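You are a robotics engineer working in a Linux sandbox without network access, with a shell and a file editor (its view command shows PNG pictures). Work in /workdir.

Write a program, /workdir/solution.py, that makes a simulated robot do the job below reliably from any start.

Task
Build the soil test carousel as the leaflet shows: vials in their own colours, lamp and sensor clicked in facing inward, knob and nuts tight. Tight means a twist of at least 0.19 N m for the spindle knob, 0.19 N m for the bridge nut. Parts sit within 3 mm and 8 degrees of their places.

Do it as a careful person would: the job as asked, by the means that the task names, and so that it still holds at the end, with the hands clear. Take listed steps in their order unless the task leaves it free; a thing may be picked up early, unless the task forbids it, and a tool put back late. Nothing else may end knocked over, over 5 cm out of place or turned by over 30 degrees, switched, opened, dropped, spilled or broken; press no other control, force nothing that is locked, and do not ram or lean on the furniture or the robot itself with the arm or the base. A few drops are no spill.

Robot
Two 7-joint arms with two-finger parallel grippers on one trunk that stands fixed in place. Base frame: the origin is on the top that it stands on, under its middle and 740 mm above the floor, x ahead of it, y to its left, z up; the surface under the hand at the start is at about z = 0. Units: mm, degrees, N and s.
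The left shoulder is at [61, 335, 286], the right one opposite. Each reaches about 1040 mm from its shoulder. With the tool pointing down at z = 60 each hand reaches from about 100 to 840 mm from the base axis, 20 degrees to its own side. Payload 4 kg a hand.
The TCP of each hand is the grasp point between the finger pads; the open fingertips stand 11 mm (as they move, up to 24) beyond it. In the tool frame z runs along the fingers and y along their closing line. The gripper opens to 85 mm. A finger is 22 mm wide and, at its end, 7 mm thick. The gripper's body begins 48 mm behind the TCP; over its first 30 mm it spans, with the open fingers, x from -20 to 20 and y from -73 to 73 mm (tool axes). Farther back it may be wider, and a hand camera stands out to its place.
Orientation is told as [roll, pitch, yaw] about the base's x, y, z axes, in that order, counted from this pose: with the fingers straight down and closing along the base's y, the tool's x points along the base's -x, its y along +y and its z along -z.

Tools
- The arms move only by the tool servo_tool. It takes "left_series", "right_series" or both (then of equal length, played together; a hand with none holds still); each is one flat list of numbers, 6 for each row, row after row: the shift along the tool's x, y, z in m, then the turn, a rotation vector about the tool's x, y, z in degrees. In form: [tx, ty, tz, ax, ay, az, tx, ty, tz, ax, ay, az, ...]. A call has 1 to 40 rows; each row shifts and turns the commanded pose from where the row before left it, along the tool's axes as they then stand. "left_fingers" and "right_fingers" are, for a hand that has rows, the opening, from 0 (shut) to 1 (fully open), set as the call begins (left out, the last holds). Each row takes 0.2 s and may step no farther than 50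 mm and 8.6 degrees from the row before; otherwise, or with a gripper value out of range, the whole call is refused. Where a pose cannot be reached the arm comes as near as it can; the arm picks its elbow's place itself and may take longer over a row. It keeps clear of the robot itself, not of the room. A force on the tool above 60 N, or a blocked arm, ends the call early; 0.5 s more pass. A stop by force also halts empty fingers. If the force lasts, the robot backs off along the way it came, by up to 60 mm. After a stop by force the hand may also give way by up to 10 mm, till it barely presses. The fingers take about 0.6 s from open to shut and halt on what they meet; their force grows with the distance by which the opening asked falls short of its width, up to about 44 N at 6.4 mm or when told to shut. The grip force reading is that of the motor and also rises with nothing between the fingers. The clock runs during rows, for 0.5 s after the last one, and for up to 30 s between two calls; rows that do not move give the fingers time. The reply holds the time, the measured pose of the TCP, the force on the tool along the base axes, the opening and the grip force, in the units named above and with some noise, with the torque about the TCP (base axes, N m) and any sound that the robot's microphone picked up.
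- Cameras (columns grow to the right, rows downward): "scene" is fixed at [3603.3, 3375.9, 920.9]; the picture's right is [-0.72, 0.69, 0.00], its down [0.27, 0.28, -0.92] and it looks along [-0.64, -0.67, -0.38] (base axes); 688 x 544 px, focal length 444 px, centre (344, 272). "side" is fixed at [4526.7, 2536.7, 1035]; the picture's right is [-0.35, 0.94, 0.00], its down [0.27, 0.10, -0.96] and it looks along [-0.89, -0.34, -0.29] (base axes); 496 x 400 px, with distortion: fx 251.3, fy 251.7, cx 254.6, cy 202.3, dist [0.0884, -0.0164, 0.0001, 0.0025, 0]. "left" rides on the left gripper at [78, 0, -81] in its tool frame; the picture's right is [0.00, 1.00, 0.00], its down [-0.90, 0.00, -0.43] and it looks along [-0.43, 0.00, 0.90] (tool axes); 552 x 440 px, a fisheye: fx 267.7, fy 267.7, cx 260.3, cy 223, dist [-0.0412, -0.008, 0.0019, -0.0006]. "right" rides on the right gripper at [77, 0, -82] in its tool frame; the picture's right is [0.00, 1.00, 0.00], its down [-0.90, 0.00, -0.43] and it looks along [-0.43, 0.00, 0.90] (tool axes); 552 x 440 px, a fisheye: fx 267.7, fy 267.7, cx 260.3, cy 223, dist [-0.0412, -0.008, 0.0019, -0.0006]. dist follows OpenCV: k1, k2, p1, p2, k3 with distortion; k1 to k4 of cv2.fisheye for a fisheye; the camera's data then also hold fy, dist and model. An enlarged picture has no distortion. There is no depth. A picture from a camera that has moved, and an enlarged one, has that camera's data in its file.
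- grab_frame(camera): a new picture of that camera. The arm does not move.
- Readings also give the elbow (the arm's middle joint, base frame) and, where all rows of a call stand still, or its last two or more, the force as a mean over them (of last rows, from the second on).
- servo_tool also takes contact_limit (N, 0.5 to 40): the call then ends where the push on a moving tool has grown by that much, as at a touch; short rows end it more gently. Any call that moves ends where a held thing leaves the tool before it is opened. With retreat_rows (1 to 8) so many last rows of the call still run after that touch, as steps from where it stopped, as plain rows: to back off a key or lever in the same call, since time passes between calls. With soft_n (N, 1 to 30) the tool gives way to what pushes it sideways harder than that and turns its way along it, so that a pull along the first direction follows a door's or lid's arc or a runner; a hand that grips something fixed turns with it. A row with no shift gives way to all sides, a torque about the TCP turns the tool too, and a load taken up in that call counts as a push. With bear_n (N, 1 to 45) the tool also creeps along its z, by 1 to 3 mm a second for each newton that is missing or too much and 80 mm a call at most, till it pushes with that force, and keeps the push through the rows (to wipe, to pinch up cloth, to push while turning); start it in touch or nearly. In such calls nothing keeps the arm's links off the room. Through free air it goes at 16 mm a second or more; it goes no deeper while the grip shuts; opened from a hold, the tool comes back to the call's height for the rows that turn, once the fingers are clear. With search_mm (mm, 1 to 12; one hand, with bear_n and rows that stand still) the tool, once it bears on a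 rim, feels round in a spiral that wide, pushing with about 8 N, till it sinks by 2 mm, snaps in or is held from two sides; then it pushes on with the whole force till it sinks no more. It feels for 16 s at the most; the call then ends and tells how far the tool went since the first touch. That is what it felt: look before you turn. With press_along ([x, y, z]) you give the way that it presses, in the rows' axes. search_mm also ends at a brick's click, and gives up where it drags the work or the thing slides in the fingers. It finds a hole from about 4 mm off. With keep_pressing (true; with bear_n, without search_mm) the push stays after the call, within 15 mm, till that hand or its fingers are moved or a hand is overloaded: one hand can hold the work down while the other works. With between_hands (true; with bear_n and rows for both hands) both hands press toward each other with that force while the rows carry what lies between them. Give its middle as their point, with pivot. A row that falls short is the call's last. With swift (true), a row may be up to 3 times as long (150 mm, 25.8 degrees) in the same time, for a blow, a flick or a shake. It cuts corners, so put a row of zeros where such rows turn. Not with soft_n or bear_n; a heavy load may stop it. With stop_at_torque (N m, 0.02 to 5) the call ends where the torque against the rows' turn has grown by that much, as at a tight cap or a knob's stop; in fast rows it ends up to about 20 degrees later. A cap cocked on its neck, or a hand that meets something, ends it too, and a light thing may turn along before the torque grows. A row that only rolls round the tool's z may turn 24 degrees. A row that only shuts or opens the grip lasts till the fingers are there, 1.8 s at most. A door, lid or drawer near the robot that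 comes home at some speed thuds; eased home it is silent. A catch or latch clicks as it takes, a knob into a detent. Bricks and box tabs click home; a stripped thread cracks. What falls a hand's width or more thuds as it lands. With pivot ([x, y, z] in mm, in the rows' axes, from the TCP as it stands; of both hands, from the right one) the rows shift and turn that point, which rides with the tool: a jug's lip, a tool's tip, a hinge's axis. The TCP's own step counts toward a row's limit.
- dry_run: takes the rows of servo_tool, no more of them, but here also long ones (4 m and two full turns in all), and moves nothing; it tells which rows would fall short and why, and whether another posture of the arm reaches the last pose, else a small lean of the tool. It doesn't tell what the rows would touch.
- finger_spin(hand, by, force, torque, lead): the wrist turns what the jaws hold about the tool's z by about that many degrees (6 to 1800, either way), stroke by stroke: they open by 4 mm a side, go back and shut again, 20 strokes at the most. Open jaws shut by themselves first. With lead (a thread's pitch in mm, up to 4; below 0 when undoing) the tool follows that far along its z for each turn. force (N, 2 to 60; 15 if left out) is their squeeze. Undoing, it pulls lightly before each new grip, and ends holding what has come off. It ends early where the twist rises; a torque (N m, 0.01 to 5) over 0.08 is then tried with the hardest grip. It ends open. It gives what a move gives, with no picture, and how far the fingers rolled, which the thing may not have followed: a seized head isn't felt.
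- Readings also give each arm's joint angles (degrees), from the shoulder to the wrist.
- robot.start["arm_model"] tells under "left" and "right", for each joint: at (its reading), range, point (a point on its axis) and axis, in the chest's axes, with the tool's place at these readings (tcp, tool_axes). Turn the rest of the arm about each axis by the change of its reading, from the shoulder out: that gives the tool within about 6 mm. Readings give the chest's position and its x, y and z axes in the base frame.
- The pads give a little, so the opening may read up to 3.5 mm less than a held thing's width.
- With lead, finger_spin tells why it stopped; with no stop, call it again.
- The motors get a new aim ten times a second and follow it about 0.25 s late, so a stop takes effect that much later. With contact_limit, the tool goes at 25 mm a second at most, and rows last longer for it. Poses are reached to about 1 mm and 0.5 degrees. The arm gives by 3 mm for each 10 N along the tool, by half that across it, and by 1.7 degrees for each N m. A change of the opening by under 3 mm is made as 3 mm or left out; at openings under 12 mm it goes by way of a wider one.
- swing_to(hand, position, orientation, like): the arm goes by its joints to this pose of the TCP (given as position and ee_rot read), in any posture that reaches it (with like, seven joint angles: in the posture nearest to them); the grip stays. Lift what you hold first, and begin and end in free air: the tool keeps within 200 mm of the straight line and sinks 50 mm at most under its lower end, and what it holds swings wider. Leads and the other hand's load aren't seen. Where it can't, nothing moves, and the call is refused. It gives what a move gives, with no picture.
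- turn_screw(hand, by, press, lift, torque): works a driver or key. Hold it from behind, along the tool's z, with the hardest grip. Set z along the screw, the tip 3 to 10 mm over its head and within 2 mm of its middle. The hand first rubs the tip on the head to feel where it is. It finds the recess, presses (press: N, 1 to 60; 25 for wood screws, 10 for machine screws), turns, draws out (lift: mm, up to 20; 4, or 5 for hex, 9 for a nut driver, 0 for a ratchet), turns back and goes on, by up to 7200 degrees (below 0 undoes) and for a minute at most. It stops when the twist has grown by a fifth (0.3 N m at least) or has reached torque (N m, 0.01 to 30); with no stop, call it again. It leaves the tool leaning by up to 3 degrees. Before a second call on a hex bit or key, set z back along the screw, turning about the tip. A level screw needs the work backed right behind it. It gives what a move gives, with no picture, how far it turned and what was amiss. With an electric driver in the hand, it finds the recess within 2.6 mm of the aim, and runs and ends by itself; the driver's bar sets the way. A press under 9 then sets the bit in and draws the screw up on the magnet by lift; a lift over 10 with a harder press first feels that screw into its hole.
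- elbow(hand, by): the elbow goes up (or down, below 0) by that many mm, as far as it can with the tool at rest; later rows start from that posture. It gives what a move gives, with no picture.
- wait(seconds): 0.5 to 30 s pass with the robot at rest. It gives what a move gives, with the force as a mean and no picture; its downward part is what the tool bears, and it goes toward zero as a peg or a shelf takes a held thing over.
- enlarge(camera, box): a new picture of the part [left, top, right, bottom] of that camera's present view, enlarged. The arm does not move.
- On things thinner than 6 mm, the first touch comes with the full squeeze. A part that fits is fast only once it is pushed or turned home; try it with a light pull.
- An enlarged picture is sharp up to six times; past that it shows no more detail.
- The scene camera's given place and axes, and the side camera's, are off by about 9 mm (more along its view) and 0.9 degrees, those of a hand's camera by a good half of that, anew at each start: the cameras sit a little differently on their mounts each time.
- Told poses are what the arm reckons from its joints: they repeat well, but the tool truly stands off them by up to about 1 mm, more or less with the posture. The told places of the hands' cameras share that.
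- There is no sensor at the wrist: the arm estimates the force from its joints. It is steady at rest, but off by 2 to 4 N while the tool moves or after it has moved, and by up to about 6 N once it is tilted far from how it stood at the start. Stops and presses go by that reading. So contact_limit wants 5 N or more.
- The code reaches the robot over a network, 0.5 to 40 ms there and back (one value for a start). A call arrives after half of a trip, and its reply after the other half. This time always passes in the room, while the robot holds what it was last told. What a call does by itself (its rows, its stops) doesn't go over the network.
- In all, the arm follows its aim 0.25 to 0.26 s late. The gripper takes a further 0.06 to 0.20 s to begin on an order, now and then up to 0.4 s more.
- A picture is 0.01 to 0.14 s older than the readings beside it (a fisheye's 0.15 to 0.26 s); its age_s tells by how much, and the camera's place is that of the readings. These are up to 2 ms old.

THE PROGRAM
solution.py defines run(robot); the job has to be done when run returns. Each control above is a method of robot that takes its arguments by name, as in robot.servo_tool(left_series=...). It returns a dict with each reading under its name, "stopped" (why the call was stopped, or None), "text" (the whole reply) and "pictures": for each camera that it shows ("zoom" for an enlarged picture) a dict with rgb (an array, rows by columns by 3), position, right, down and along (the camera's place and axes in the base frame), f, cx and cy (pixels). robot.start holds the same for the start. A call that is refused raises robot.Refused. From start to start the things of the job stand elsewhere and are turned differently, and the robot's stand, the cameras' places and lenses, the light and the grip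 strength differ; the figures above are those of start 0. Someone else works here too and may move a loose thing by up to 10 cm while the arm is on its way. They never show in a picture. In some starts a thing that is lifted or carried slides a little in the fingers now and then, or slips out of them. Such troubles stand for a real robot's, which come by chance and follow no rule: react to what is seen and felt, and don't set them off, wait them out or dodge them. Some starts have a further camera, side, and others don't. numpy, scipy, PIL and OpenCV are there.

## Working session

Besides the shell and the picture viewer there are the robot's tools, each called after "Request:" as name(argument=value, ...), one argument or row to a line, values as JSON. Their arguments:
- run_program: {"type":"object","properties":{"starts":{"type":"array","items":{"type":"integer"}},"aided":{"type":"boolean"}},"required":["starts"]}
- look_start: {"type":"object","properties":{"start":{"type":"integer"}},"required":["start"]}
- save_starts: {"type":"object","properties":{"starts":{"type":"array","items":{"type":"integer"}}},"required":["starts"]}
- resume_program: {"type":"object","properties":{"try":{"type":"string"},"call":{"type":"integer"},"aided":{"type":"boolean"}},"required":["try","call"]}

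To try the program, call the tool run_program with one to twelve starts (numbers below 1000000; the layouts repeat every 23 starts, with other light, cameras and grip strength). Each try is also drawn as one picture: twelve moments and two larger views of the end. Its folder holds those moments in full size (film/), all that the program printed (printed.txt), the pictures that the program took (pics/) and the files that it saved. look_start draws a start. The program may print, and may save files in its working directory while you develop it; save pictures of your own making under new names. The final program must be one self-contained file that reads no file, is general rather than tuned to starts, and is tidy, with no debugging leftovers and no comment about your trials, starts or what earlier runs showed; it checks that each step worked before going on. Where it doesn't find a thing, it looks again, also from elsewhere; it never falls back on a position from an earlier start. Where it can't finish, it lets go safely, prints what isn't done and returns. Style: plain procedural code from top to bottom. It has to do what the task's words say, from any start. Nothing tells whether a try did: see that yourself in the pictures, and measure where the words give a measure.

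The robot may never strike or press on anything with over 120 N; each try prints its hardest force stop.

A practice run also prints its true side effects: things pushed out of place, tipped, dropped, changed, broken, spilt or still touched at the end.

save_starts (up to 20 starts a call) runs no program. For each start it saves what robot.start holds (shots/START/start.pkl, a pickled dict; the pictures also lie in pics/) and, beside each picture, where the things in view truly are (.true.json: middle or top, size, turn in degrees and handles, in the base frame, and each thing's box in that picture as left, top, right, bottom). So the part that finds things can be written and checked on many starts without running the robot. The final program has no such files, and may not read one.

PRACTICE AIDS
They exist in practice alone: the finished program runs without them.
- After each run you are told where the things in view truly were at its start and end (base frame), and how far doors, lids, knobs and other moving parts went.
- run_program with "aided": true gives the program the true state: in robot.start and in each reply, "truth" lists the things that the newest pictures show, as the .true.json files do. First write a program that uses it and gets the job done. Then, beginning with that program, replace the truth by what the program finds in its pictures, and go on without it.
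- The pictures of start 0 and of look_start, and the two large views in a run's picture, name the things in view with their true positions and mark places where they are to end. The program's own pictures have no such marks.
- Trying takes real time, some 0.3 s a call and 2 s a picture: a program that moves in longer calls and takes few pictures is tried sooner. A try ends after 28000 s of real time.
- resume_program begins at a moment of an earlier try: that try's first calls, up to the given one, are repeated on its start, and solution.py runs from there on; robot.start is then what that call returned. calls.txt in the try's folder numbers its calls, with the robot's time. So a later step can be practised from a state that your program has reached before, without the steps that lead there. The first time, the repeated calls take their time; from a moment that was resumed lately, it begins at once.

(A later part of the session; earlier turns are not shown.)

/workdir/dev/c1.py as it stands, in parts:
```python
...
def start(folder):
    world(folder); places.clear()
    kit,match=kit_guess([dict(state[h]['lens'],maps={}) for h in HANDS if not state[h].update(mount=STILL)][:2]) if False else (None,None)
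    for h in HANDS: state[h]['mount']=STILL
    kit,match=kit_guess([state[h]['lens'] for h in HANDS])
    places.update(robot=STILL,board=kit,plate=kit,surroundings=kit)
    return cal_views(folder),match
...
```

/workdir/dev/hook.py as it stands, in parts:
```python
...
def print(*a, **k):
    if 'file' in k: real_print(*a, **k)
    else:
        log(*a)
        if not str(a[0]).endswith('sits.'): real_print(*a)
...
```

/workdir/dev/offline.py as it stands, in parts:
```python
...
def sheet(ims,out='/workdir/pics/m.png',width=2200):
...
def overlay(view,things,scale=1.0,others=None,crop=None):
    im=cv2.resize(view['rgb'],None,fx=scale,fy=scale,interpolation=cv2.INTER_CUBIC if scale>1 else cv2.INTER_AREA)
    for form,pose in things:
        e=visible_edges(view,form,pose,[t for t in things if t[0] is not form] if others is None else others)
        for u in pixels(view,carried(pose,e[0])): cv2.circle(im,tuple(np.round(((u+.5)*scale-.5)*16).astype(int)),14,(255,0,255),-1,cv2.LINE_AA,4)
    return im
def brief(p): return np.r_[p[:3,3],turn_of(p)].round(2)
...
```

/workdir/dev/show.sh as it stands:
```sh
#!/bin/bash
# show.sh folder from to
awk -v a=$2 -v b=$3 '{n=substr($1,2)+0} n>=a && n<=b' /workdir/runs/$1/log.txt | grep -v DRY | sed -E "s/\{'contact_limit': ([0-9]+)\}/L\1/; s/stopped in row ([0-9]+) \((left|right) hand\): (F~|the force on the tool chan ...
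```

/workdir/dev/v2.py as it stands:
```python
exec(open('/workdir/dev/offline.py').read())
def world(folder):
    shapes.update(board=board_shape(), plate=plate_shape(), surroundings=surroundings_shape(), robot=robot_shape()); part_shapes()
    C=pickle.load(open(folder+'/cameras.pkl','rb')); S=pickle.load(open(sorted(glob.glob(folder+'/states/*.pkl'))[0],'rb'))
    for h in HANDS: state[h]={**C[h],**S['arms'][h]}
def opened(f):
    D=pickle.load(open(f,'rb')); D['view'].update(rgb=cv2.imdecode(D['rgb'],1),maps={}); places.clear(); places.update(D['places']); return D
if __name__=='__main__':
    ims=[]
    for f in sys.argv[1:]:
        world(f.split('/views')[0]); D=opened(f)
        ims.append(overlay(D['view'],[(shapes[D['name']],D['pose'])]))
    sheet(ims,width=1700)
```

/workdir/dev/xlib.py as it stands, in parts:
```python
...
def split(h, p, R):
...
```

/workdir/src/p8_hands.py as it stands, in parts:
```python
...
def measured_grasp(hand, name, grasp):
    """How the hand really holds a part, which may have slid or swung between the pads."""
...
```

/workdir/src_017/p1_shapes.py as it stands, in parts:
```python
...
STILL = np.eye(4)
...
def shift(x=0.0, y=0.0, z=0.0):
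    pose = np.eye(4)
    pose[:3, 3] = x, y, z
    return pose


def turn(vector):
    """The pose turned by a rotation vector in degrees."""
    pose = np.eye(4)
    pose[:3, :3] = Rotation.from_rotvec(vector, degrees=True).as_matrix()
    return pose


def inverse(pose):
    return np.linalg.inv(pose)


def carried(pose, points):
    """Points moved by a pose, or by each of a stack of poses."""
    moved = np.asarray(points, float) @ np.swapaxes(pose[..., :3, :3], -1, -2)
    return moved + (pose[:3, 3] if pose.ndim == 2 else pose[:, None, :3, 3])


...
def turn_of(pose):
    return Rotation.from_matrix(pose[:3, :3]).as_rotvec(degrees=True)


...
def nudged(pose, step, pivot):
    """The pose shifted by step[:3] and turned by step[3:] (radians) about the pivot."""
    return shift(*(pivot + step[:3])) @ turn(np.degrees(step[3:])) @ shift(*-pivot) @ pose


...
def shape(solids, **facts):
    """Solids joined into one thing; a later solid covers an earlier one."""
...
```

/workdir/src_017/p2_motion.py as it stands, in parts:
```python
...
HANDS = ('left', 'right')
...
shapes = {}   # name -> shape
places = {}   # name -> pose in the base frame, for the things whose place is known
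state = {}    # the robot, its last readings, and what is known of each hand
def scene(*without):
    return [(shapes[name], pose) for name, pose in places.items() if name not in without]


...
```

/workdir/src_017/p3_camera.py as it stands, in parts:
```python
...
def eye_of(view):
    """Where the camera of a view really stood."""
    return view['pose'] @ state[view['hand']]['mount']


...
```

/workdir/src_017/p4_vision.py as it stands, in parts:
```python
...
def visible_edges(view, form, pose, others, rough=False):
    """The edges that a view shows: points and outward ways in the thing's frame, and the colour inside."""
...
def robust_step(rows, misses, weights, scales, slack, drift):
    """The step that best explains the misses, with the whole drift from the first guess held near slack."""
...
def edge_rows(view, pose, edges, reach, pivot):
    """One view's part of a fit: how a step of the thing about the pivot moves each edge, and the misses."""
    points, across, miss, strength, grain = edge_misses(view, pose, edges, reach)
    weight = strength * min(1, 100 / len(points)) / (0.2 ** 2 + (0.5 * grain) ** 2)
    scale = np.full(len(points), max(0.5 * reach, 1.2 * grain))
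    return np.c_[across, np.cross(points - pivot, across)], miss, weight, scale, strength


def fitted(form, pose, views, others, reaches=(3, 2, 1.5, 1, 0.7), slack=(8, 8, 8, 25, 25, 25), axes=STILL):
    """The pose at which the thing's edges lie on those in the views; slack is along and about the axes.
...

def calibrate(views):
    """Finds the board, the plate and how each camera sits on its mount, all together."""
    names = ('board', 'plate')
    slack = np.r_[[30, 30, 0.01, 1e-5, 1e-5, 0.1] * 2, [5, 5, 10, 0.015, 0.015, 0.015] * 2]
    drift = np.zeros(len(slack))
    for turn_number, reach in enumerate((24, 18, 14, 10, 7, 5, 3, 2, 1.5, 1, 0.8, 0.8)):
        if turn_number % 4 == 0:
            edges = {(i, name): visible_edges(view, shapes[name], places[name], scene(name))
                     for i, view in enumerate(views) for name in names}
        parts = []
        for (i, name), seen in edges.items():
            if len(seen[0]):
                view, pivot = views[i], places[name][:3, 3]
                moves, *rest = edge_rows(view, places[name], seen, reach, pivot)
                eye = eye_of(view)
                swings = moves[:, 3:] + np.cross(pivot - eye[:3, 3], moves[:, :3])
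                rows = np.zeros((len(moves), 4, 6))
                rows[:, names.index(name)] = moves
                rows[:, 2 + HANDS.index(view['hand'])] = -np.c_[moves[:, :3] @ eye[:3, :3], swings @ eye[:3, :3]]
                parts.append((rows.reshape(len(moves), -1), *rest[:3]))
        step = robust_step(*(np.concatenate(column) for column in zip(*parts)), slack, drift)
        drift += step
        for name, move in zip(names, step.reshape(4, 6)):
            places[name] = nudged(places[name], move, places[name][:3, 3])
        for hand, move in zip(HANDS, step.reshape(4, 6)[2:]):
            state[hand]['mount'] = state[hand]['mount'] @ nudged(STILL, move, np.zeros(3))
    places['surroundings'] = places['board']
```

View /workdir/pics/m.png

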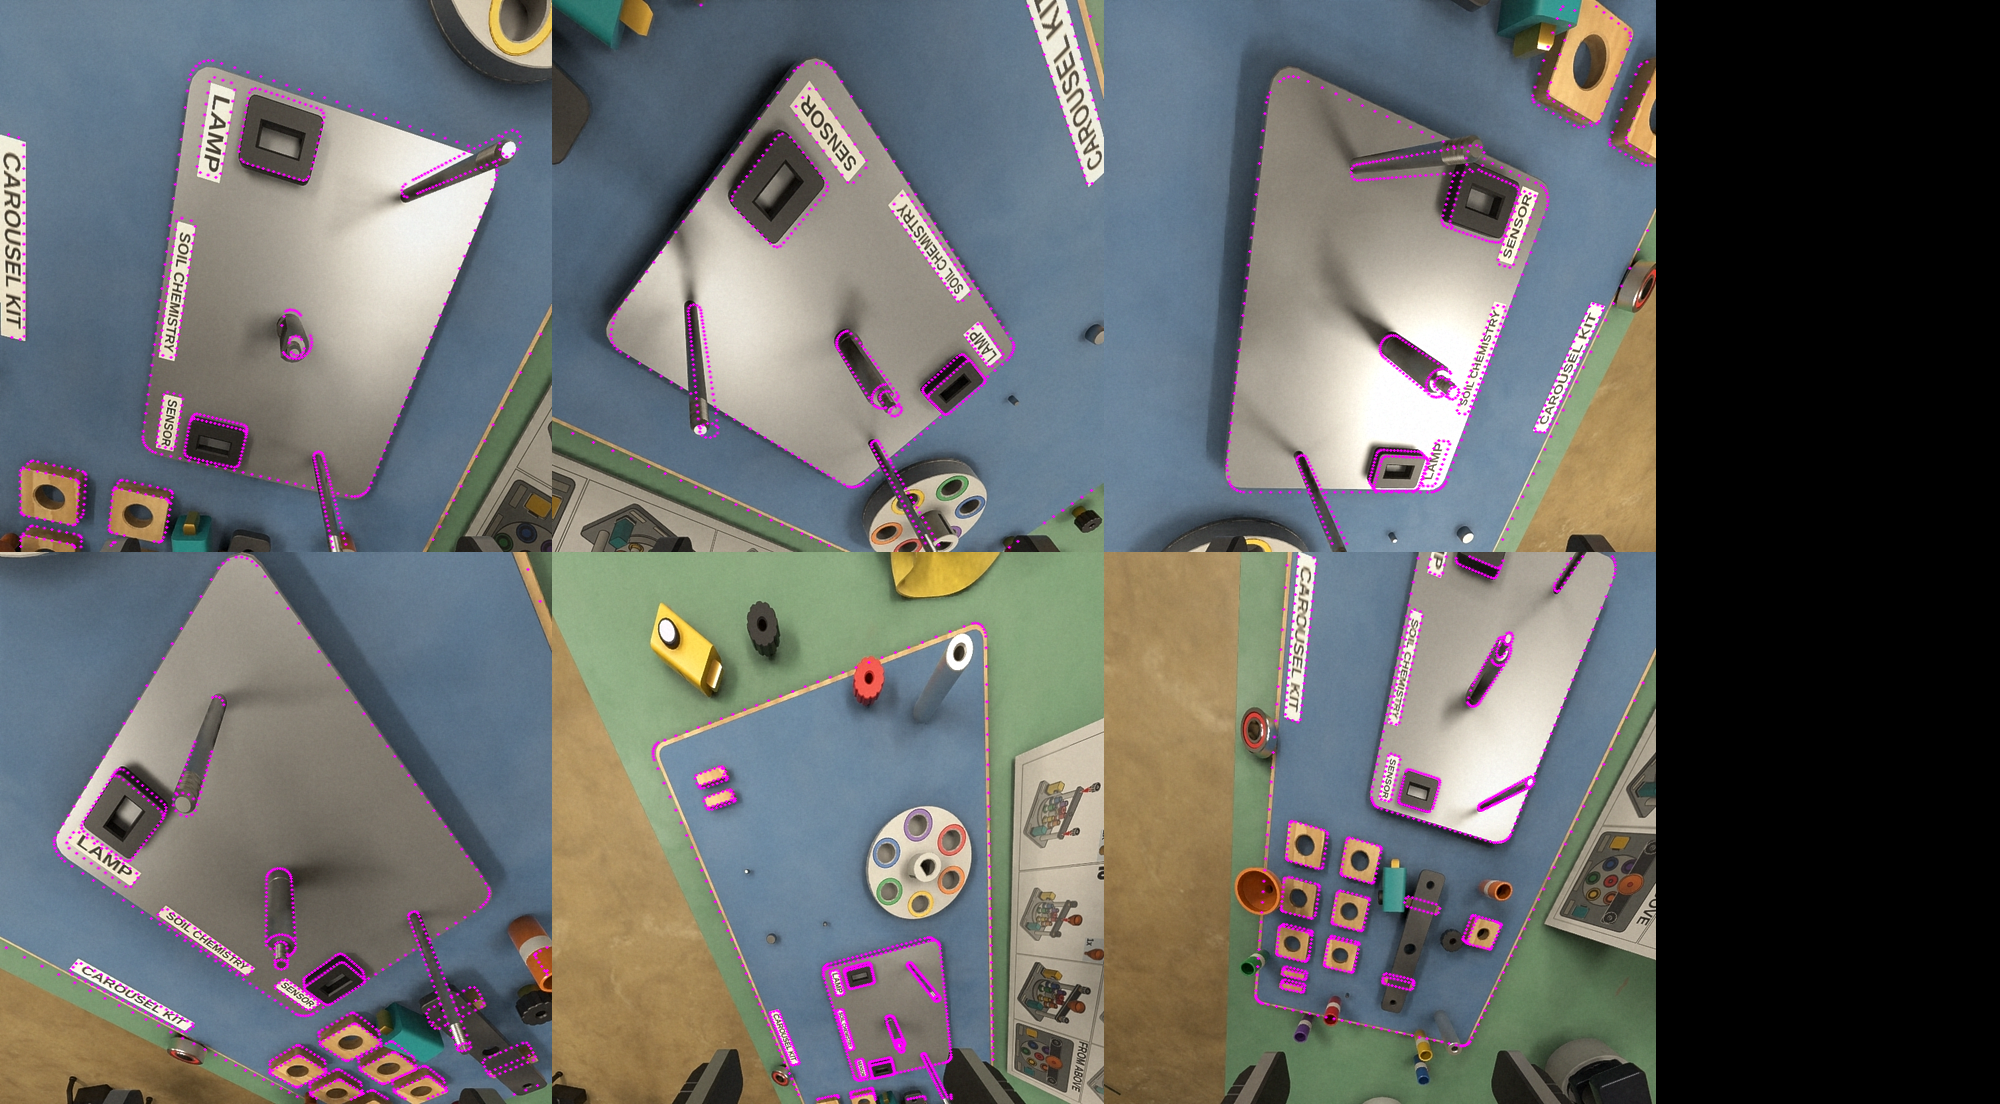

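```bash
cd /workdir; cat > dev/c2.py <<'EOF'
exec(open('/workdir/dev/c1.py').read())
from scipy.optimize import least_squares
def free_eye(v):
    """camera pose in the plate frame from this view alone"""
    p=places['plate']; rel=inverse(p)@places['board']
    both=shape(shapes['plate']['solids'])
    q,b,c=fitted(shapes['plate'],p,[v],[],(5,4,3,2,1.5,1,.7,.7),(8,8,8,3,3,3))
    return inverse(q)@eye_of(v),b/max(c,1)
for folder in sys.argv[1:]:
    views,match=start(folder); calibrate(views)
    for h in HANDS:
        vs=[v for v in views if v['hand']==h][:4]
        E=[free_eye(v) for v in vs]
        def res(x):
            P=shift(*x[:3])@turn(x[3:6])@places['plate']; M=shift(*x[6:9])@turn(x[9:12]); r=[]
            for v,(e,q) in zip(vs,E):
                d=inverse(P)@v['pose']@M@inverse(e)  # error in the plate frame
                r+=[*carried(d,[0,0,60]),*turn_of(d)*2]
            return np.array(r+[x[2]*5,x[3]*20,x[4]*20])
        x=least_squares(res,np.zeros(12)).x
        print(folder,h,'joint',brief(state[h]['mount']),'free',x[6:].round(2),'plate',x[:6].round(2),[round(q,2) for e,q in E])
        print((res(x)[:-3].reshape(-1,6)/[1,1,1,2,2,2]).round(2))
EOF
OMP_NUM_THREADS=1 timeout 300 python dev/c2.py runs/017_start3 runs/017_start0
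```

```text
runs/017_start3 left joint [ -2.     7.   -10.58  -0.08   0.67  -0.37] free [ -4.46 -32.72  36.11  -0.1    0.72  -0.65] plate [  0.88 -14.58   0.13  -0.    -0.07   0.38] [np.float64(0.65), np.float64(0.59), np.float64(0.58), np.float64(0.52)]
[[-7.1   2.21  0.68  0.01  0.05 -0.1 ]
 [-2.09 -1.25  1.26  0.02 -0.13  0.07]
 [ 0.89  5.16  0.18 -0.04  0.02 -0.1 ]
 [ 8.31 -6.12  1.09 -0.05  0.05  0.12]]
runs/017_start3 right joint [-8.16 -2.04  1.82 -0.49  0.    1.06] free [-16.2  -35.57  49.13  -0.35   0.11   0.07] plate [ 6.28  1.28  0.2  -0.   -0.1   0.59] [np.float64(0.66), np.float64(0.62), np.float64(0.56), np.float64(0.61)]
[[ 2.45 -5.78  1.42  0.12  0.14  0.09]
 [-8.12 -6.63  0.13  0.09  0.11 -0.05]
 [ 0.83 10.    1.75  0.14  0.11 -0.05]
 [ 4.85  2.4   1.69  0.09  0.15  0.01]]
runs/017_start0 left joint [-4.36  7.91  3.62 -0.28  0.75  0.05] free [-12.14 -29.59  47.4   -0.34   0.52   0.31] plate [-0.08 -1.51  0.25  0.05 -0.13 -0.4 ] [np.float64(0.65), np.float64(0.64), np.float64(0.67), np.float64(0.57)]
[[-12.11   1.07   3.23   0.09   0.12   0.07]
 [ -2.45   2.32   1.19   0.05   0.01  -0.08]
 [  2.75  -6.1    0.97   0.14  -0.03  -0.08]
 [ 11.82   2.69   0.79   0.14  -0.02   0.09]]
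runs/017_start0 right joint [ 2.96 -1.52 -7.6  -0.02 -0.12 -0.24] free [ -6.04 -35.83  41.85   0.12  -0.12  -0.21] plate [ 8.68  9.52  0.07  0.01 -0.03  0.07] [np.float64(0.68), np.float64(0.64), np.float64(0.59), np.float64(0.61)]
[[-1.17 -2.35  0.55  0.17  0.13 -0.  ]
 [-5.81 -2.28 -0.3   0.01  0.02 -0.05]
 [ 2.94 -0.92  0.96 -0.05  0.22  0.14]
 [ 4.05  5.54  0.42  0.03  0.06 -0.08]]
```

```bash
cd /workdir; sed -i 's/r+=\[\*carried(d,\[0,0,60\]),/r+=[*(carried(d,[0,0,60])-60*Z),/; s/\[round(q,2) for e,q in E\]/np.round([q for e,q in E],2)/' dev/c2.py; OMP_NUM_THREADS=1 timeout 300 python dev/c2.py runs/017_start3 runs/017_start0 runs/017_start1
```

```text
runs/017_start3 left joint [ -2.     7.   -10.58  -0.08   0.67  -0.37] free [-2.59  6.31 -9.4  -0.11  0.92 -0.86] plate [ 0.47 -5.55  0.   -0.   -0.    0.65] [0.65 0.59 0.58 0.52]
[[-0.44  0.14 -0.73  0.05  0.02 -0.1 ]
 [ 0.09  0.04  0.34  0.02 -0.11  0.07]
 [ 0.11  0.12  0.39 -0.08 -0.01 -0.09]
 [ 0.24 -0.31  0.12 -0.09  0.05  0.13]]
runs/017_start3 right joint [-8.16 -2.04  1.82 -0.49  0.    1.06] free [-6.79 -0.95  2.22 -0.36  0.1   0.07] plate [-1.62 -4.29 -0.01 -0.    0.01  0.58] [0.66 0.62 0.56 0.61]
[[ 0.04  0.81 -0.24  0.05  0.06  0.09]
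 [ 0.41 -0.36 -0.26  0.02  0.04 -0.05]
 [-0.18  0.11  0.36  0.06  0.05 -0.05]
 [-0.26 -0.56 -0.01  0.01  0.07  0.01]]
runs/017_start0 left joint [-4.36  7.91  3.62 -0.28  0.75  0.05] free [-4.19  7.14  3.48 -0.33  0.7   0.15] plate [-0.57  0.79  0.    0.   -0.   -0.16] [0.65 0.64 0.67 0.57]
[[-0.13  0.07  0.27  0.04  0.03  0.06]
 [ 0.32 -0.11  0.14 -0.03 -0.01 -0.08]
 [-0.23 -0.17 -0.07 -0.02 -0.03 -0.08]
 [ 0.04  0.21 -0.3   0.02 -0.08  0.1 ]]
runs/017_start0 right joint [ 2.96 -1.52 -7.6  -0.02 -0.12 -0.24] free [ 3.34 -1.24 -7.26  0.08 -0.26 -0.02] plate [-0.25  1.71  0.   -0.   -0.   -0.16] [0.68 0.64 0.59 0.61]
[[-0.07 -0.19  0.2   0.17  0.07 -0.  ]
 [-0.4  -0.12 -0.18 -0.   -0.03 -0.05]
 [ 0.19  0.01  0.11 -0.04  0.17  0.14]
 [ 0.28  0.3  -0.03  0.06  0.05 -0.08]]
runs/017_start1 left joint [-1.07 -5.53  7.38  0.05 -0.56 -0.16] free [-1.25 -4.83  7.63  0.28 -0.57 -0.13] plate [ 0.72  0.59  0.01 -0.   -0.   -0.06] [0.54 0.65 0.61 0.54]
[[-0.23 -0.19 -0.03 -0.1   0.01 -0.04]
 [-0.    0.32  0.11  0.   -0.03  0.01]
 [-0.01  0.05 -0.13  0.04  0.12  0.02]
 [ 0.24 -0.18  0.21  0.01  0.02  0.  ]]
runs/017_start1 right joint [ 1.95 -1.85 -0.31 -0.25 -0.19 -0.32] free [ 2.32 -1.6   0.19 -0.14 -0.28 -0.32] plate [ 0.09  1.45  0.   -0.    0.   -0.15] [0.65 0.58 0.61 0.61]
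[[ 0.26 -0.21  0.47  0.05  0.03  0.  ]
 [-0.06 -0.11 -0.05 -0.09  0.22 -0.09]
 [-0.01  0.02 -0.12 -0.09  0.14  0.12]
 [-0.19  0.3  -0.18 -0.08  0.14 -0.03]]
```

```bash
cd /workdir; python - <<'EOF'
import re
s=open('src/p4_vision.py').read()
a=s.index('def calibrate(views):')
s=s[:a]+'''def calibrate(views):
    """Finds the board, the plate and how each camera sits on its mount, with the arm's small error in each view."""
    names = ('board', 'plate')
    drift = np.zeros(6 * (4 + len(views)))
    for turn_number, reach in enumerate((24, 18, 14, 10, 7, 5, 5, 4, 3, 3, 2, 2, 1.5, 1, 0.8, 0.8)):
        arm_error = np.repeat([0.4, 0.0015], 3) * (1 if reach < 6 else 0.001)
        slack = np.r_[[30, 30, 0.01, 1e-5, 1e-5, 0.1] * 2, [5, 5, 10, 0.015, 0.015, 0.015] * 2, np.tile(arm_error, len(views))]
        if turn_number % 4 == 0:
            edges = {(i, name): visible_edges(view, shapes[name], places[name], scene(name))
                     for i, view in enumerate(views) for name in names}
        parts = []
        for (i, name), seen in edges.items():
            if len(seen[0]):
                view, pivot = views[i], places[name][:3, 3]
                moves, *rest = edge_rows(view, places[name], seen, reach, pivot)
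                eye = eye_of(view)
                swings = moves[:, 3:] + np.cross(pivot - eye[:3, 3], moves[:, :3])
                rows = np.zeros((len(moves), 4 + len(views), 6))
                rows[:, names.index(name)] = moves
                rows[:, 4 + i] = -np.c_[moves[:, :3] @ eye[:3, :3], swings @ eye[:3, :3]]
                rows[:, 2 + HANDS.index(view['hand'])] = rows[:, 4 + i]
                parts.append((rows.reshape(len(moves), -1), *rest[:3]))
        step = robust_step(*(np.concatenate(column) for column in zip(*parts)), slack, drift)
        drift += step
        steps = step.reshape(-1, 6)
        for name, move in zip(names, steps):
            places[name] = nudged(places[name], move, places[name][:3, 3])
        for hand, move in zip(HANDS, steps[2:]):
            state[hand]['mount'] = state[hand]['mount'] @ nudged(STILL, move, np.zeros(3))
        for view, move in zip(views, steps[4:]):
            view['pose'] = view['pose'] @ nudged(STILL, move, np.zeros(3))
    places['surroundings'] = places['board']
    return drift
'''
open('src/p4_vision.py','w').write(s)
EOF
cat > dev/c3.py <<'EOF'
exec(open('/workdir/dev/c1.py').read())
for folder in sys.argv[1:]:
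    world(folder); old={h:state[h]['mount'] for h in HANDS}
    views,match=start(folder); t=time.time(); d=calibrate(views).reshape(-1,6); 
    print(folder,round(time.time()-t,1),brief(places['plate']),brief(places['board']))
    new={h:state[h]['mount'] for h in HANDS}
    for h in HANDS: print('  ',h,brief(old[h]),brief(new[h]))
    print('   view errors',np.abs(d[4:,:3]).max(1).round(1),np.degrees(np.abs(d[4:,3:]).max(1)).round(2))
    for label,M in (('old',old),('new',new)):
        out={h:[] for h in HANDS}
        for h in HANDS: state[h]['mount']=M[h]
        for f in sorted(glob.glob(folder+'/views/*measured_grasp.pkl')):
            D=opened(f); v=D['view']; form=shapes[D['name']]
            if 'spacer' in D['name']: continue
            p,b,c=fitted(form,D['pose'],[v],[],(3,2,1.5,1,.7),(2,2,.15,.3,.5,.3),v['tool'])
            out[v['hand']].append([*((carried(p,form['centre'])-carried(D['pose'],form['centre']))@v['tool'][:3,:3]),b/c])
        print('  ',label,{h:(len(out[h]),np.median(out[h],0).round(2).tolist()) for h in HANDS if out[h]})
EOF
OMP_NUM_THREADS=1 timeout 550 python dev/c3.py runs/017_start*
```

```text
runs/017_start0 2.1 [500.04 187.58   0.01  -0.    -0.    90.04] [499.94 187.45  -0.01  -0.     0.    90.04]
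   left [-4.35  7.9   3.61 -0.28  0.75  0.05] [-4.25  7.37  3.51 -0.32  0.71  0.09]
   right [ 2.95 -1.53 -7.61 -0.03 -0.12 -0.24] [ 3.03 -1.24 -7.53  0.03 -0.21 -0.09]
   view errors [0.2 0.2 0.6 0.3 0.5 0.3 0.4 0.3 0.7 0.5 0.7 0.3] [0.06 0.04 0.06 0.05 0.07 0.11 0.02 0.08 0.09 0.04 0.14 0.06]
   old {'left': (18, [-0.15, 0.27, 0.04, 0.54]), 'right': (12, [0.0, -0.03, 0.01, 0.68])}
   new {'left': (18, [0.32, 0.28, 0.04, 0.53]), 'right': (12, [-0.18, -0.23, 0.02, 0.68])}
runs/017_start1 2.3 [ 587.53 -200.56    0.     -0.      0.     -0.04] [ 587.26 -200.5    -0.      0.      0.     -0.03]
   left [-1.06 -5.52  7.38  0.05 -0.56 -0.16] [-1.22 -4.72  7.36  0.22 -0.57 -0.08]
   right [ 1.96 -1.85 -0.31 -0.25 -0.19 -0.32] [ 2.03 -1.72  0.05 -0.16 -0.23 -0.36]
   view errors [0.2 0.3 0.2 0.6 0.2 0.2 0.4 0.3 0.3 0.4 0.2 0.5] [0.04 0.04 0.1  0.03 0.07 0.05 0.04 0.13 0.11 0.09 0.07 0.06]
   old {'left': (5, [0.1, 0.53, 0.08, 0.6]), 'right': (15, [-0.4, -0.45, -0.02, 0.5])}
   new {'left': (5, [-0.43, 0.29, 0.03, 0.61]), 'right': (15, [-0.26, -0.46, -0.0, 0.51])}
runs/017_start3 2.3 [486.73  -8.94   0.    -0.    -0.    44.82] [486.59  -8.97  -0.     0.    -0.    44.8 ]
   left [ -2.     7.01 -10.59  -0.08   0.67  -0.37] [-1.22  6.04 -9.75 -0.14  0.56 -0.35]
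   right [-8.15 -2.05  1.81 -0.5   0.    1.06] [-5.92 -1.36  1.91 -0.44 -0.19  0.5 ]
   view errors [0.4 0.7 0.8 0.5 0.5 0.3 1.  0.5 0.7 0.4 0.5 0.7] [0.1  0.17 0.18 0.08 0.19 0.04 0.16 0.11 0.15 0.14 0.1  0.19]
   old {'left': (7, [0.33, -0.22, 0.02, 0.52]), 'right': (11, [0.2, -1.78, 0.07, 0.53])}
   new {'left': (7, [1.43, 0.36, 0.14, 0.5]), 'right': (11, [-0.36, 0.2, 0.06, 0.55])}
runs/017_start6 2.1 [487.82  -0.58   0.    -0.    -0.    -0.02] [487.73  -0.58  -0.     0.    -0.     0.  ]
   left [ 2.96  7.28  2.52  0.43 -0.11 -0.45] [ 3.2   7.43  2.42  0.4  -0.11 -0.51]
   right [ 1.99 -5.55 -0.49  0.06  0.06  0.02] [ 2.23 -5.26 -0.2   0.15  0.06  0.07]
   view errors [0.2 0.3 0.3 0.3 0.1 0.3 0.6 0.5 0.3 0.2 0.3 0.3] [0.05 0.08 0.07 0.08 0.05 0.06 0.2  0.1  0.05 0.13 0.06 0.07]
   old {'left': (9, [0.13, -0.61, 0.04, 0.54]), 'right': (10, [0.26, -0.08, -0.09, 0.53])}
   new {'left': (9, [-0.13, -0.33, -0.04, 0.53]), 'right': (10, [0.17, 0.14, -0.09, 0.54])}
```

```bash
cd /workdir; sed -i '/^    return drift$/d' src/p4_vision.py; grep -n "MOVE nut\|MOVE funnel\|MOVE spacer" runs/017_start6/log.txt | cut -c1-100; n=$(grep "MOVE nut" runs/017_start6/log.txt | head -1 | sed -E 's/\[([0-9]+).*/\1/'); dev/show.sh 017_start6 $n 2000 150 | head -70
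```

```text
281:[762 1348s] MOVE spacer 1 right seat cost 0.5 lean 0/0 w18/33 grasp [ 0.   0.  53.4] from (-88.6
298:[793 1402s] MOVE spacer 2 right seat cost 0.6 lean 10/10 w18/33 grasp [-2.5  0.  53.2] from (-85
329:[854 1490s] MOVE nut 1 right seat cost 0.5 lean 0/0 w25/40 grasp [ 0.   0.  32.1] from (113.8,-2
348:[890 1720s] MOVE nut 2 left seat cost 0.8 lean 0/0 w25/40 grasp [ 0.   0.  32.1] from (-84.1,387
381:[1198 2384s] MOVE funnel left seat cost 0.5 lean 0/0 w44/59 grasp [ 0.   0.  58.1] from (-120.5,
[854 1490s] fit follow_plate 144/224 d [ 0.1 -0.09 0. ] rot [ 0. -0. -0.1]
[854 1490s] search bridge 2 (-38.4,0.2,106.9 t0.0) [0.26 0.65] 208.2
[854 1490s] misfit bridge [ 0.5 -0.1 0. ]
[854 1490s] The bridge sits.
[854 1490s] MOVE nut 1 right seat cost 0.5 lean 0/0 w25/40 grasp [ 0. 0. 32.1] from (113.8,-254.2,10.5 t0.0) to (-38.8,-74.0,115.0 t0.0) cpu 128
[857 1494s] fit drift_of 37/75 d [-0.85 1.26 -0.01] rot [ 0.1 -0.3 -0. ]
[858 1494s] r L10 [ 112.4 -253.8 67.4] [0.1, -0.2, 108.0] F [0.1, 0.6, 1.8] w 39.6 
[859 1495s] r L8 [ 112.5 -254.2 42. ] [0.1, -0.2, 107.9] F [-1.9, 1.0, -1.2] w 39.6 
[864 1500s] r {} [ 112.4 -254.2 43.1] [0.0, -0.2, 107.9] F [-1.7, 1.0, -2.4] w 25.2 
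[869 1507s] grasp nut 1 34/78 x0.3 y-0.1 z-0.0 a-0.2
[870 1507s] fit seen_goal 30/53 d [-0.19 -0.11 -0.03] rot [-0. 0. 0.1]
[870 1507s] goal (-39.0,-73.7,115.0 t0.0)
[876 1512s] r L7 [-39.2 -73.5 152.9] [0.3, 0.4, 135.3] F [0.8, 1.2, 1.0] w 25.2 STOP6
[877 1514s] r L7 [-39.2 -73.5 152.8] [0.2, 0.3, 135.3] F [-0.8, 0.2, 6.7] w 25.2 
[877 1515s] insert nut 1 True (-38.9,-73.8,120.7 t0.1)
[878 1515s] r spin [-39.4 -73.5 151.5] [0.2, 0.5, 5.1] F [0.1, 1.2, 0.4] w 36.7 fingers rolled: 850.0 | strokes: 6
[879 1577s] r spin [-39.5 -73.8 150.7] [0.0, 0.2, 4.2] F [1.1, 0.5, -0.1] w 37.4 fingers rolled: 900.0 | strokes: 6
[880 1648s] r spin [-39.4 -74.1 150.5] [-0.1, -0.8, 176.6] F [0.1, 0.5, 1.3] w 38.2 the twist at the wrist rose to the torque asked for fingers rolled
[881 1698s] r spin [-39.1 -74.2 150.5] [-0.1, -0.7, 169.1] F [-0.4, 0.7, -0.1] w 37.4 the twist at the wrist rose to the torque asked for fingers roll
[890 1720s] fit follow_plate 14/27 d [ 0.21 -0.37 0. ] rot [-0. -0. 0.1]
[890 1720s] search nut 1 2 (-38.8,-73.7,115.4 t0.0) [0.19 0.46] 109.2
[890 1720s] misfit nut 1 [0.3 0.4 0. ]
[890 1720s] The nut 1 sits.
[890 1720s] MOVE nut 2 left seat cost 0.8 lean 0/0 w25/40 grasp [ 0. 0. 32.1] from (-84.1,387.8,-1.1 t0.0) to (-38.8,74.0,115.0 t0.0) cpu 131
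[894 1732s] fit drift_of 31/66 d [ 0.69 -0.59 0. ] rot [-0. -0.1 0. ]
[895 1732s] l L10 [-84.2 386.9 55.4] [0.1, 0.3, 90.4] F [1.9, 0.6, 0.2] w 40.0 
[896 1732s] l L8 [-83.9 386.7 30.2] [0.1, 0.3, 90.4] F [1.4, -0.1, 0.3] w 40.0 
[901 1738s] l {} [-83.6 387. 31.8] [0.0, 0.3, 90.4] F [2.0, 0.2, -0.2] w 25.6 
[906 1746s] grasp nut 2 26/76 x0.8 y-0.5 z0.1 a-0.3
[907 1746s] fit seen_goal 29/53 d [ 0.39 -1.31 0. ] rot [ 0. -0. 0.]
[907 1746s] goal (-37.6,74.6,115.0 t0.0)
[913 1751s] l L7 [-39. 75. 152.4] [-0.1, 0.0, 134.4] F [-1.1, -1.4, 6.0] w 25.6 
[913 1753s] insert nut 2 True (-38.2,74.9,120.3 t0.3)
[914 1753s] l spin [-39.1 75.4 149.9] [-0.6, -0.6, -65.8] F [1.4, -0.6, 1.3] w 37.4 fingers rolled: 920.0 | strokes: 6
[915 1816s] l spin [-39.1 74.6 149.2] [0.1, 0.4, -66.1] F [1.7, 1.5, 2.0] w 36.7 fingers rolled: 900.0 | strokes: 6
[916 1888s] l spin [-39.9 75.3 148.9] [-0.1, -0.3, -12.3] F [1.9, 0.0, 0.3] w 38.2 the twist at the wrist rose to the torque asked for fingers rolled:
[917 1928s] l spin [-39.7 75.3 148.7] [-0.1, -0.3, -14.0] F [0.8, 2.3, 0.1] w 37.4 the twist at the wrist rose to the torque asked for fingers rolled:
[926 1950s] fit follow_plate 22/39 d [ 0.39 1.13 -0. ] rot [ 0. 0. -0.1]
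[926 1950s] search nut 2 2 (-39.2,74.2,113.5 t0.0) [0.1 0.41] 103.3
[929 1954s] fit follow_plate 21/38 d [ 0.29 0.32 -0. ] rot [ 0. 0. -0.]
[929 1954s] search nut 2 3 (-39.1,74.0,113.9 t0.0) [0.04 0.41] 102.1
[929 1954s] FIND ['nut 2'] [449.43 72.54 127.1 ]
[939 1979s] search nut 2 3 None [0 0] 0.0
[969 2019s] search nut 2 10 (-181.2,605.5,-0.6 t0.0) [0.32 0.39] 10.5
[977 2037s] search nut 2 2 (-193.5,629.9,10.9 t85.3) [0.18 0.24] 15.4
[980 2045s] search nut 2 3 (-180.9,605.9,-0.6 t0.0) [-0.49 0.12] 71.6
[1067 2175s] search nut 2 28 None [0 0] 0.0
[1067 2175s] FIND ['nut 2'] None
[1101 2238s] search nut 2 10 None [0 0] 0.0
[1189 2367s] search nut 2 28 (-40.0,73.5,114.3 t0.0) [0.19 0.58] 116.3
[1195 2380s] fit follow_plate 22/37 d [-0.02 0.24 -0. ] rot [-0. 0. -0.2]
[1195 2380s] search nut 2 2 (-39.0,74.0,114.3 t0.0) [0.11 0.41] 21.4
[1198 2384s] fit follow_plate 19/33 d [-0.16 0.05 -0. ] rot [ 0. -0. 0.]
[1198 2384s] search nut 2 3 (-39.0,73.9,114.2 t0.0) [0.06 0.43] 104.0
[1198 2384s] misfit nut 2 [ 0.2 -0.8 0. ]
[1198 2384s] The nut 2 sits.
[1198 2384s] MOVE funnel left seat cost 0.5 lean 0/0 w44/59 grasp [ 0. 0. 58.1] from (-120.5,157.8,10.2 t0.0) to (-38.4,0.2,98.9 t0.0) cpu 149
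[1201 2393s] fit drift_of 104/135 d [ 0.54 -0.61 -0.02] rot [-0. 0.1 -0. ]
[1202 2393s] l L10 [-119.5 158.9 93. ] [-0.2, -0.1, -164.7] F [3.1, 2.0, -0.3] w 59.0 
[1203 2394s] l L8 [-120.2 158.8 68. ] [-0.3, -0.1, -164.7] F [2.4, 0.8, 0.5] w 59.0 
[1205 2397s] l {} [-119.9 158.7 68.4] [0.1, -0.1, -164.8] F [3.5, 1.1, 0.1] w 42.8 
[1210 2404s] grasp funnel 91/143 x-0.3 y-0.3 z0.0 a-0.1
[1211 2404s] fit seen_goal 72/128 d [0.13 0.59 0.01] rot [-0. 0. 0.1]
[1211 2404s] goal (-38.1,-0.4,98.9 t0.0)
[1217 2409s] l L7 [-37.8 0.2 156.5] [0.0, 0.0, -166.3] F [1.9, 2.0, 6.8] w 42.8 
[1217 2412s] insert funnel True (-38.2,0.3,98.3 t0.2)
[1226 2423s] fit follow_plate 32/57 d [-0.01 0.4 -0. ] rot [-0. 0. 0.1]
[1226 2423s] search funnel 2 (-38.0,0.1,98.0 t0.0) [0.78 0.77] 94.5
[1226 2423s] misfit funnel [ 0.3 -1. 0. ]
[1226 2423s] The funnel sits.
```

```bash
cd /workdir; ls runs/017_start6/views | tail -22 | tr '\n' ' '; cat > dev/v4.py <<'EOF'
__name__='x'
exec(open('/workdir/dev/v2.py').read())
ims=[]
for f in sys.argv[1:]:
    world(f.split('/views')[0]); D=opened(f); v=D['view']; p=D.get('found') if D.get('found') is not None else D['pose']
    ims+=[v['rgb'],overlay(v,[(shapes[D['name']],p)])]
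sheet([cv2.resize(i,None,fx=.7,fy=.7,interpolation=cv2.INTER_AREA) for i in ims],width=1600)
EOF
python dev/v4.py runs/017_start6/views/09{23,26,29}_examine.pkl runs/017_start6/views/0890_examine.pkl
```

```text
0857_drift_of.pkl 0869_measured_grasp.pkl 0870_seen_goal.pkl 0887_examine.pkl 0890_examine.pkl 0894_drift_of.pkl 0906_measured_grasp.pkl 0907_seen_goal.pkl 0923_examine.pkl 0926_examine.pkl 0929_examine.pkl 0974_examine.pkl 0977_examine.pkl 0980_examine.pkl 1192_examine.pkl 1195_examine.pkl 1198_examine.pkl 1201_drift_of.pkl 1210_measured_grasp.pkl 1211_seen_goal.pkl 1223_examine.pkl 1226_examine.pkl 
```

View /workdir/pics/m.png

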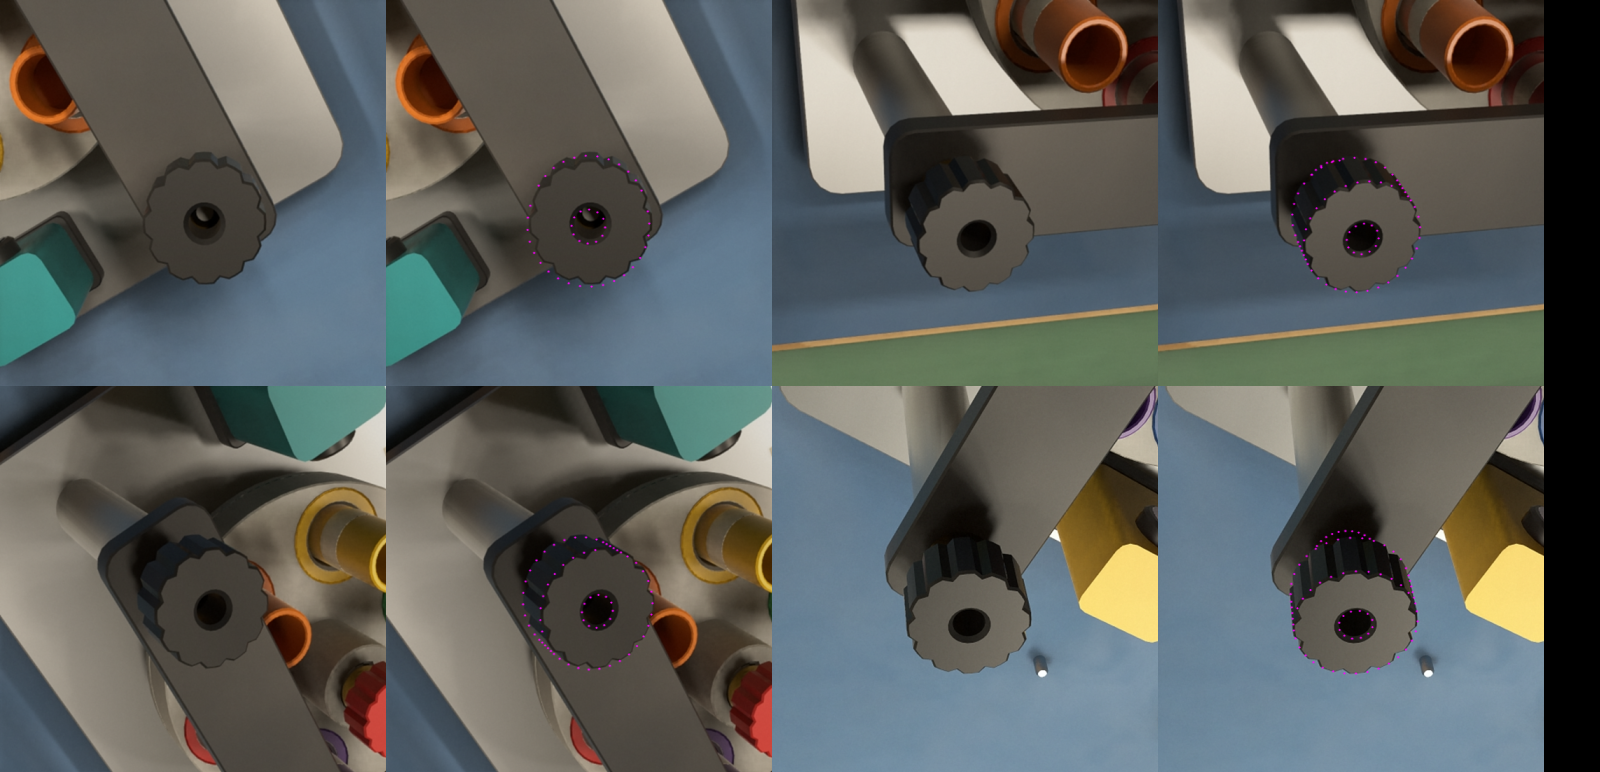

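```bash
cd /workdir; grep -n "MOVE sensor\|MOVE spacer 1" runs/017_start0/log.txt | cut -c1-190; n=$(grep "MOVE sensor" runs/017_start0/log.txt | head -1 | sed -E 's/\[([0-9]+).*/\1/'); awk -v a=$n '{n=substr($1,2)+0} n>=a && n<=a+75' runs/017_start0/log.txt | sed -E 's/ +/ /g' | cut -c1-330 | head -24; grep -h DRY runs/017_start*/log.txt | sed -E 's/^\[[0-9]+ [0-9]+s\]//; s/[0-9.]+/N/g' | cut -c1-260 | sort | uniq -c | sort -rn | head -12
```

```text
244:[579 1080s] MOVE sensor right lying cost 12.0 lean 20/20 w52/67 grasp [-19.7   6.4  26. ] from (97.2,372.4,15.7 t89.9) to (94.1,57.8,25.9 t90.0) cpu 96
247:[583 1100s] MOVE sensor right lying cost 12.1 lean 38/38 w52/67 grasp [-18.9   5.6  26. ] from (97.2,372.4,15.7 t89.9) to (9.2,-255.1,25.9 t90.0) cpu 97
788:[1152 1272s] MOVE sensor left lying cost 12.4 lean 38/38 w52/67 grasp [-18.9   5.6  26. ] from (98.0,372.7,15.6 t90.0) to (19.7,-263.8,25.9 t90.0) cpu 115
798:[1181 1322s] MOVE sensor left upright cost 6.0 lean 45/45 w29/44 grasp [-11.9   2.4  51.9] from (20.6,-262.7,26.0 t89.9) to (-39.3,-207.5,10.7 t0.0) cpu 119
807:[1204 1360s] MOVE sensor left seat cost 1.0 lean 10/10 w30/45 grasp [-0.  -2.9 62.5] from (-39.0,-207.3,11.6 t0.0) to (26.2,78.0,27.0 t0.0) cpu 121
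832:[1251 1422s] MOVE spacer 1 left seat cost 1.0 lean 20/20 w18/33 grasp [-7.   0.  58.2] from (-88.1,-314.9,92.1 t180.0) to (-38.8,-74.0,26.0 t0.0) cpu 128
[579 1080s] fit follow_plate 70/119 d [-0.39 -0.09 0. ] rot [0. 0. 0.1]
[579 1080s] search lamp 2 (25.9,-77.8,28.3 t0.0) [0.64 0.71] 19.6
[579 1080s] misfit lamp [0.3 1.3 0. ]
[579 1080s] The lamp sits.
[579 1080s] MOVE sensor right lying cost 12.0 lean 20/20 w52/67 grasp [-19.7 6.4 26. ] from (97.2,372.4,15.7 t89.9) to (94.1,57.8,25.9 t90.0) cpu 96
[583 1098s] r {} [ 73.3 386. 220.5] [-0.1, -20.1, 140.6] F [-0.2, -1.4, -1.5] w 67.3 right hand out of reach, approached as far as the arm can: row 8 (row 8: the arm would meet the other arm; short by 24.0 mm and 0.0 degrees)
[583 1100s] BAR right (73.1,384.1,35.5 t160.1)
[583 1100s] MOVE sensor right lying cost 12.1 lean 38/38 w52/67 grasp [-18.9 5.6 26. ] from (97.2,372.4,15.7 t89.9) to (9.2,-255.1,25.9 t90.0) cpu 97
[586 1109s] fit drift_of 56/82 d [1.45 0.15 1.21] rot [ 0.1 -0.1 -0.3]
[587 1109s] r {'contact_limit': 10} [ 75.1 386.3 60.2] [-0.3, 37.8, -39.8] F [-1.6, 0.0, -0.7] w 67.3 
[588 1110s] r {'contact_limit': 8} [ 74.8 386.4 35.5] [-0.4, 37.8, -39.8] F [0.6, -0.5, -1.4] w 67.3 
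[590 1112s] r {} [ 74.8 386.1 34.9] [-0.3, 37.8, -39.8] F [0.1, -0.6, -1.0] w 52.2 
[592 1116s] DRY right hand would fall short: row 1, 2 (row 1: the arm would meet the other arm; short by 242.0 mm and 0.0 degrees; another posture of the arm reaches the last pose)
[594 1117s] grasp sensor 48/71 x0.7 y-0.4 z0.1 a0.1
[594 1117s] BAR right (29.0,-237.2,44.8 t142.0)
[595 1117s] DRY right hand would fall short: row 1, 2 (row 1: the arm would meet the other arm; short by 242.0 mm and 0.0 degrees; another posture of the arm reaches the last pose)
[597 1119s] grasp sensor 50/71 x0.0 y-0.1 z-0.0 a0.2
[597 1119s] BAR right (-40.0,-206.2,44.5 t142.1)
[598 1119s] DRY right hand would fall short: row 1, 2, 3 (row 1: the arm would meet the other arm; short by 242.0 mm and 0.0 degrees; another posture of the arm reaches the last pose)
[600 1121s] grasp sensor 49/71 x0.0 y-0.0 z-0.0 a0.1
[600 1121s] BAR right (119.6,64.0,44.5 t142.3)
[601 1121s] DRY right hand would fall short: row 1, 2 (row 1: the arm would meet the other arm; short by 242.0 mm and 0.0 degrees; another posture of the arm reaches the last pose)
[603 1123s] grasp sensor 48/71 x-0.0 y0.0 z0.0 a0.1
[603 1123s] BAR right (27.2,-238.6,44.5 t142.5)
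    150  DRY right hand would fall short: row N, N (row N: the arm would meet the other arm; short by N mm and N degrees; another posture of the arm reaches the last pose)
     76  DRY left hand would fall short: row N, N, N, N, N, N, N, N, N, N, N, N, N (row N: joint N, N at its end (N is at the shoulder); short by N mm and N degrees; another posture of the arm reaches the last pose)
     70  DRY left hand would fall short: row N, N, N, N, N, N, N, N, N, N, N, N (row N: joint N, N at its end (N is at the shoulder); short by N mm and N degrees; another posture of the arm reaches the last pose)
     51  DRY right hand would fall short: row N, N, N (row N: the arm would meet the other arm; short by N mm and N degrees; another posture of the arm reaches the last pose)
     20  DRY right hand would fall short: row N, N, N, N, N, N, N, N (row N: the arm would meet the other arm; short by N mm and N degrees; another posture of the arm reaches the last pose)
     13  DRY right hand would fall short: row N, N, N, N (row N: the arm would meet the other arm; short by N mm and N degrees; another posture of the arm reaches the last pose)
     12  DRY right hand would fall short: row N, N, N, N, N, N, N, N, N, N, N, N, N, N (row N: the arm would meet the other arm; short by N mm and N degrees; another posture of the arm reaches the last pose)
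     12  DRY right hand would fall short: row N, N, N, N, N, N, N (row N: the arm would meet the other arm; short by N mm and N degrees; another posture of the arm reaches the last pose)
     12  DRY left hand would fall short: row N, N, N, N (row N: the arm would meet the other arm; short by N mm and N degrees; another posture of the arm reaches the last pose)
     10  DRY right hand would fall short: row N, N, N, N, N (row N: the arm would meet the other arm; short by N mm and N degrees; another posture of the arm reaches the last pose)
     10  DRY left hand would fall short: row N, N, N, N, N, N, N, N, N, N, N (row N: joint N, N at its end (N is at the shoulder); short by N mm and N degrees; another posture of the arm reaches the last pose)
      8  DRY left hand would fall short: row N, N, N, N, N, N (row N: joint N, N at its end (N is at the shoulder); short by N mm and N degrees; another posture of the arm reaches the last pose)
```

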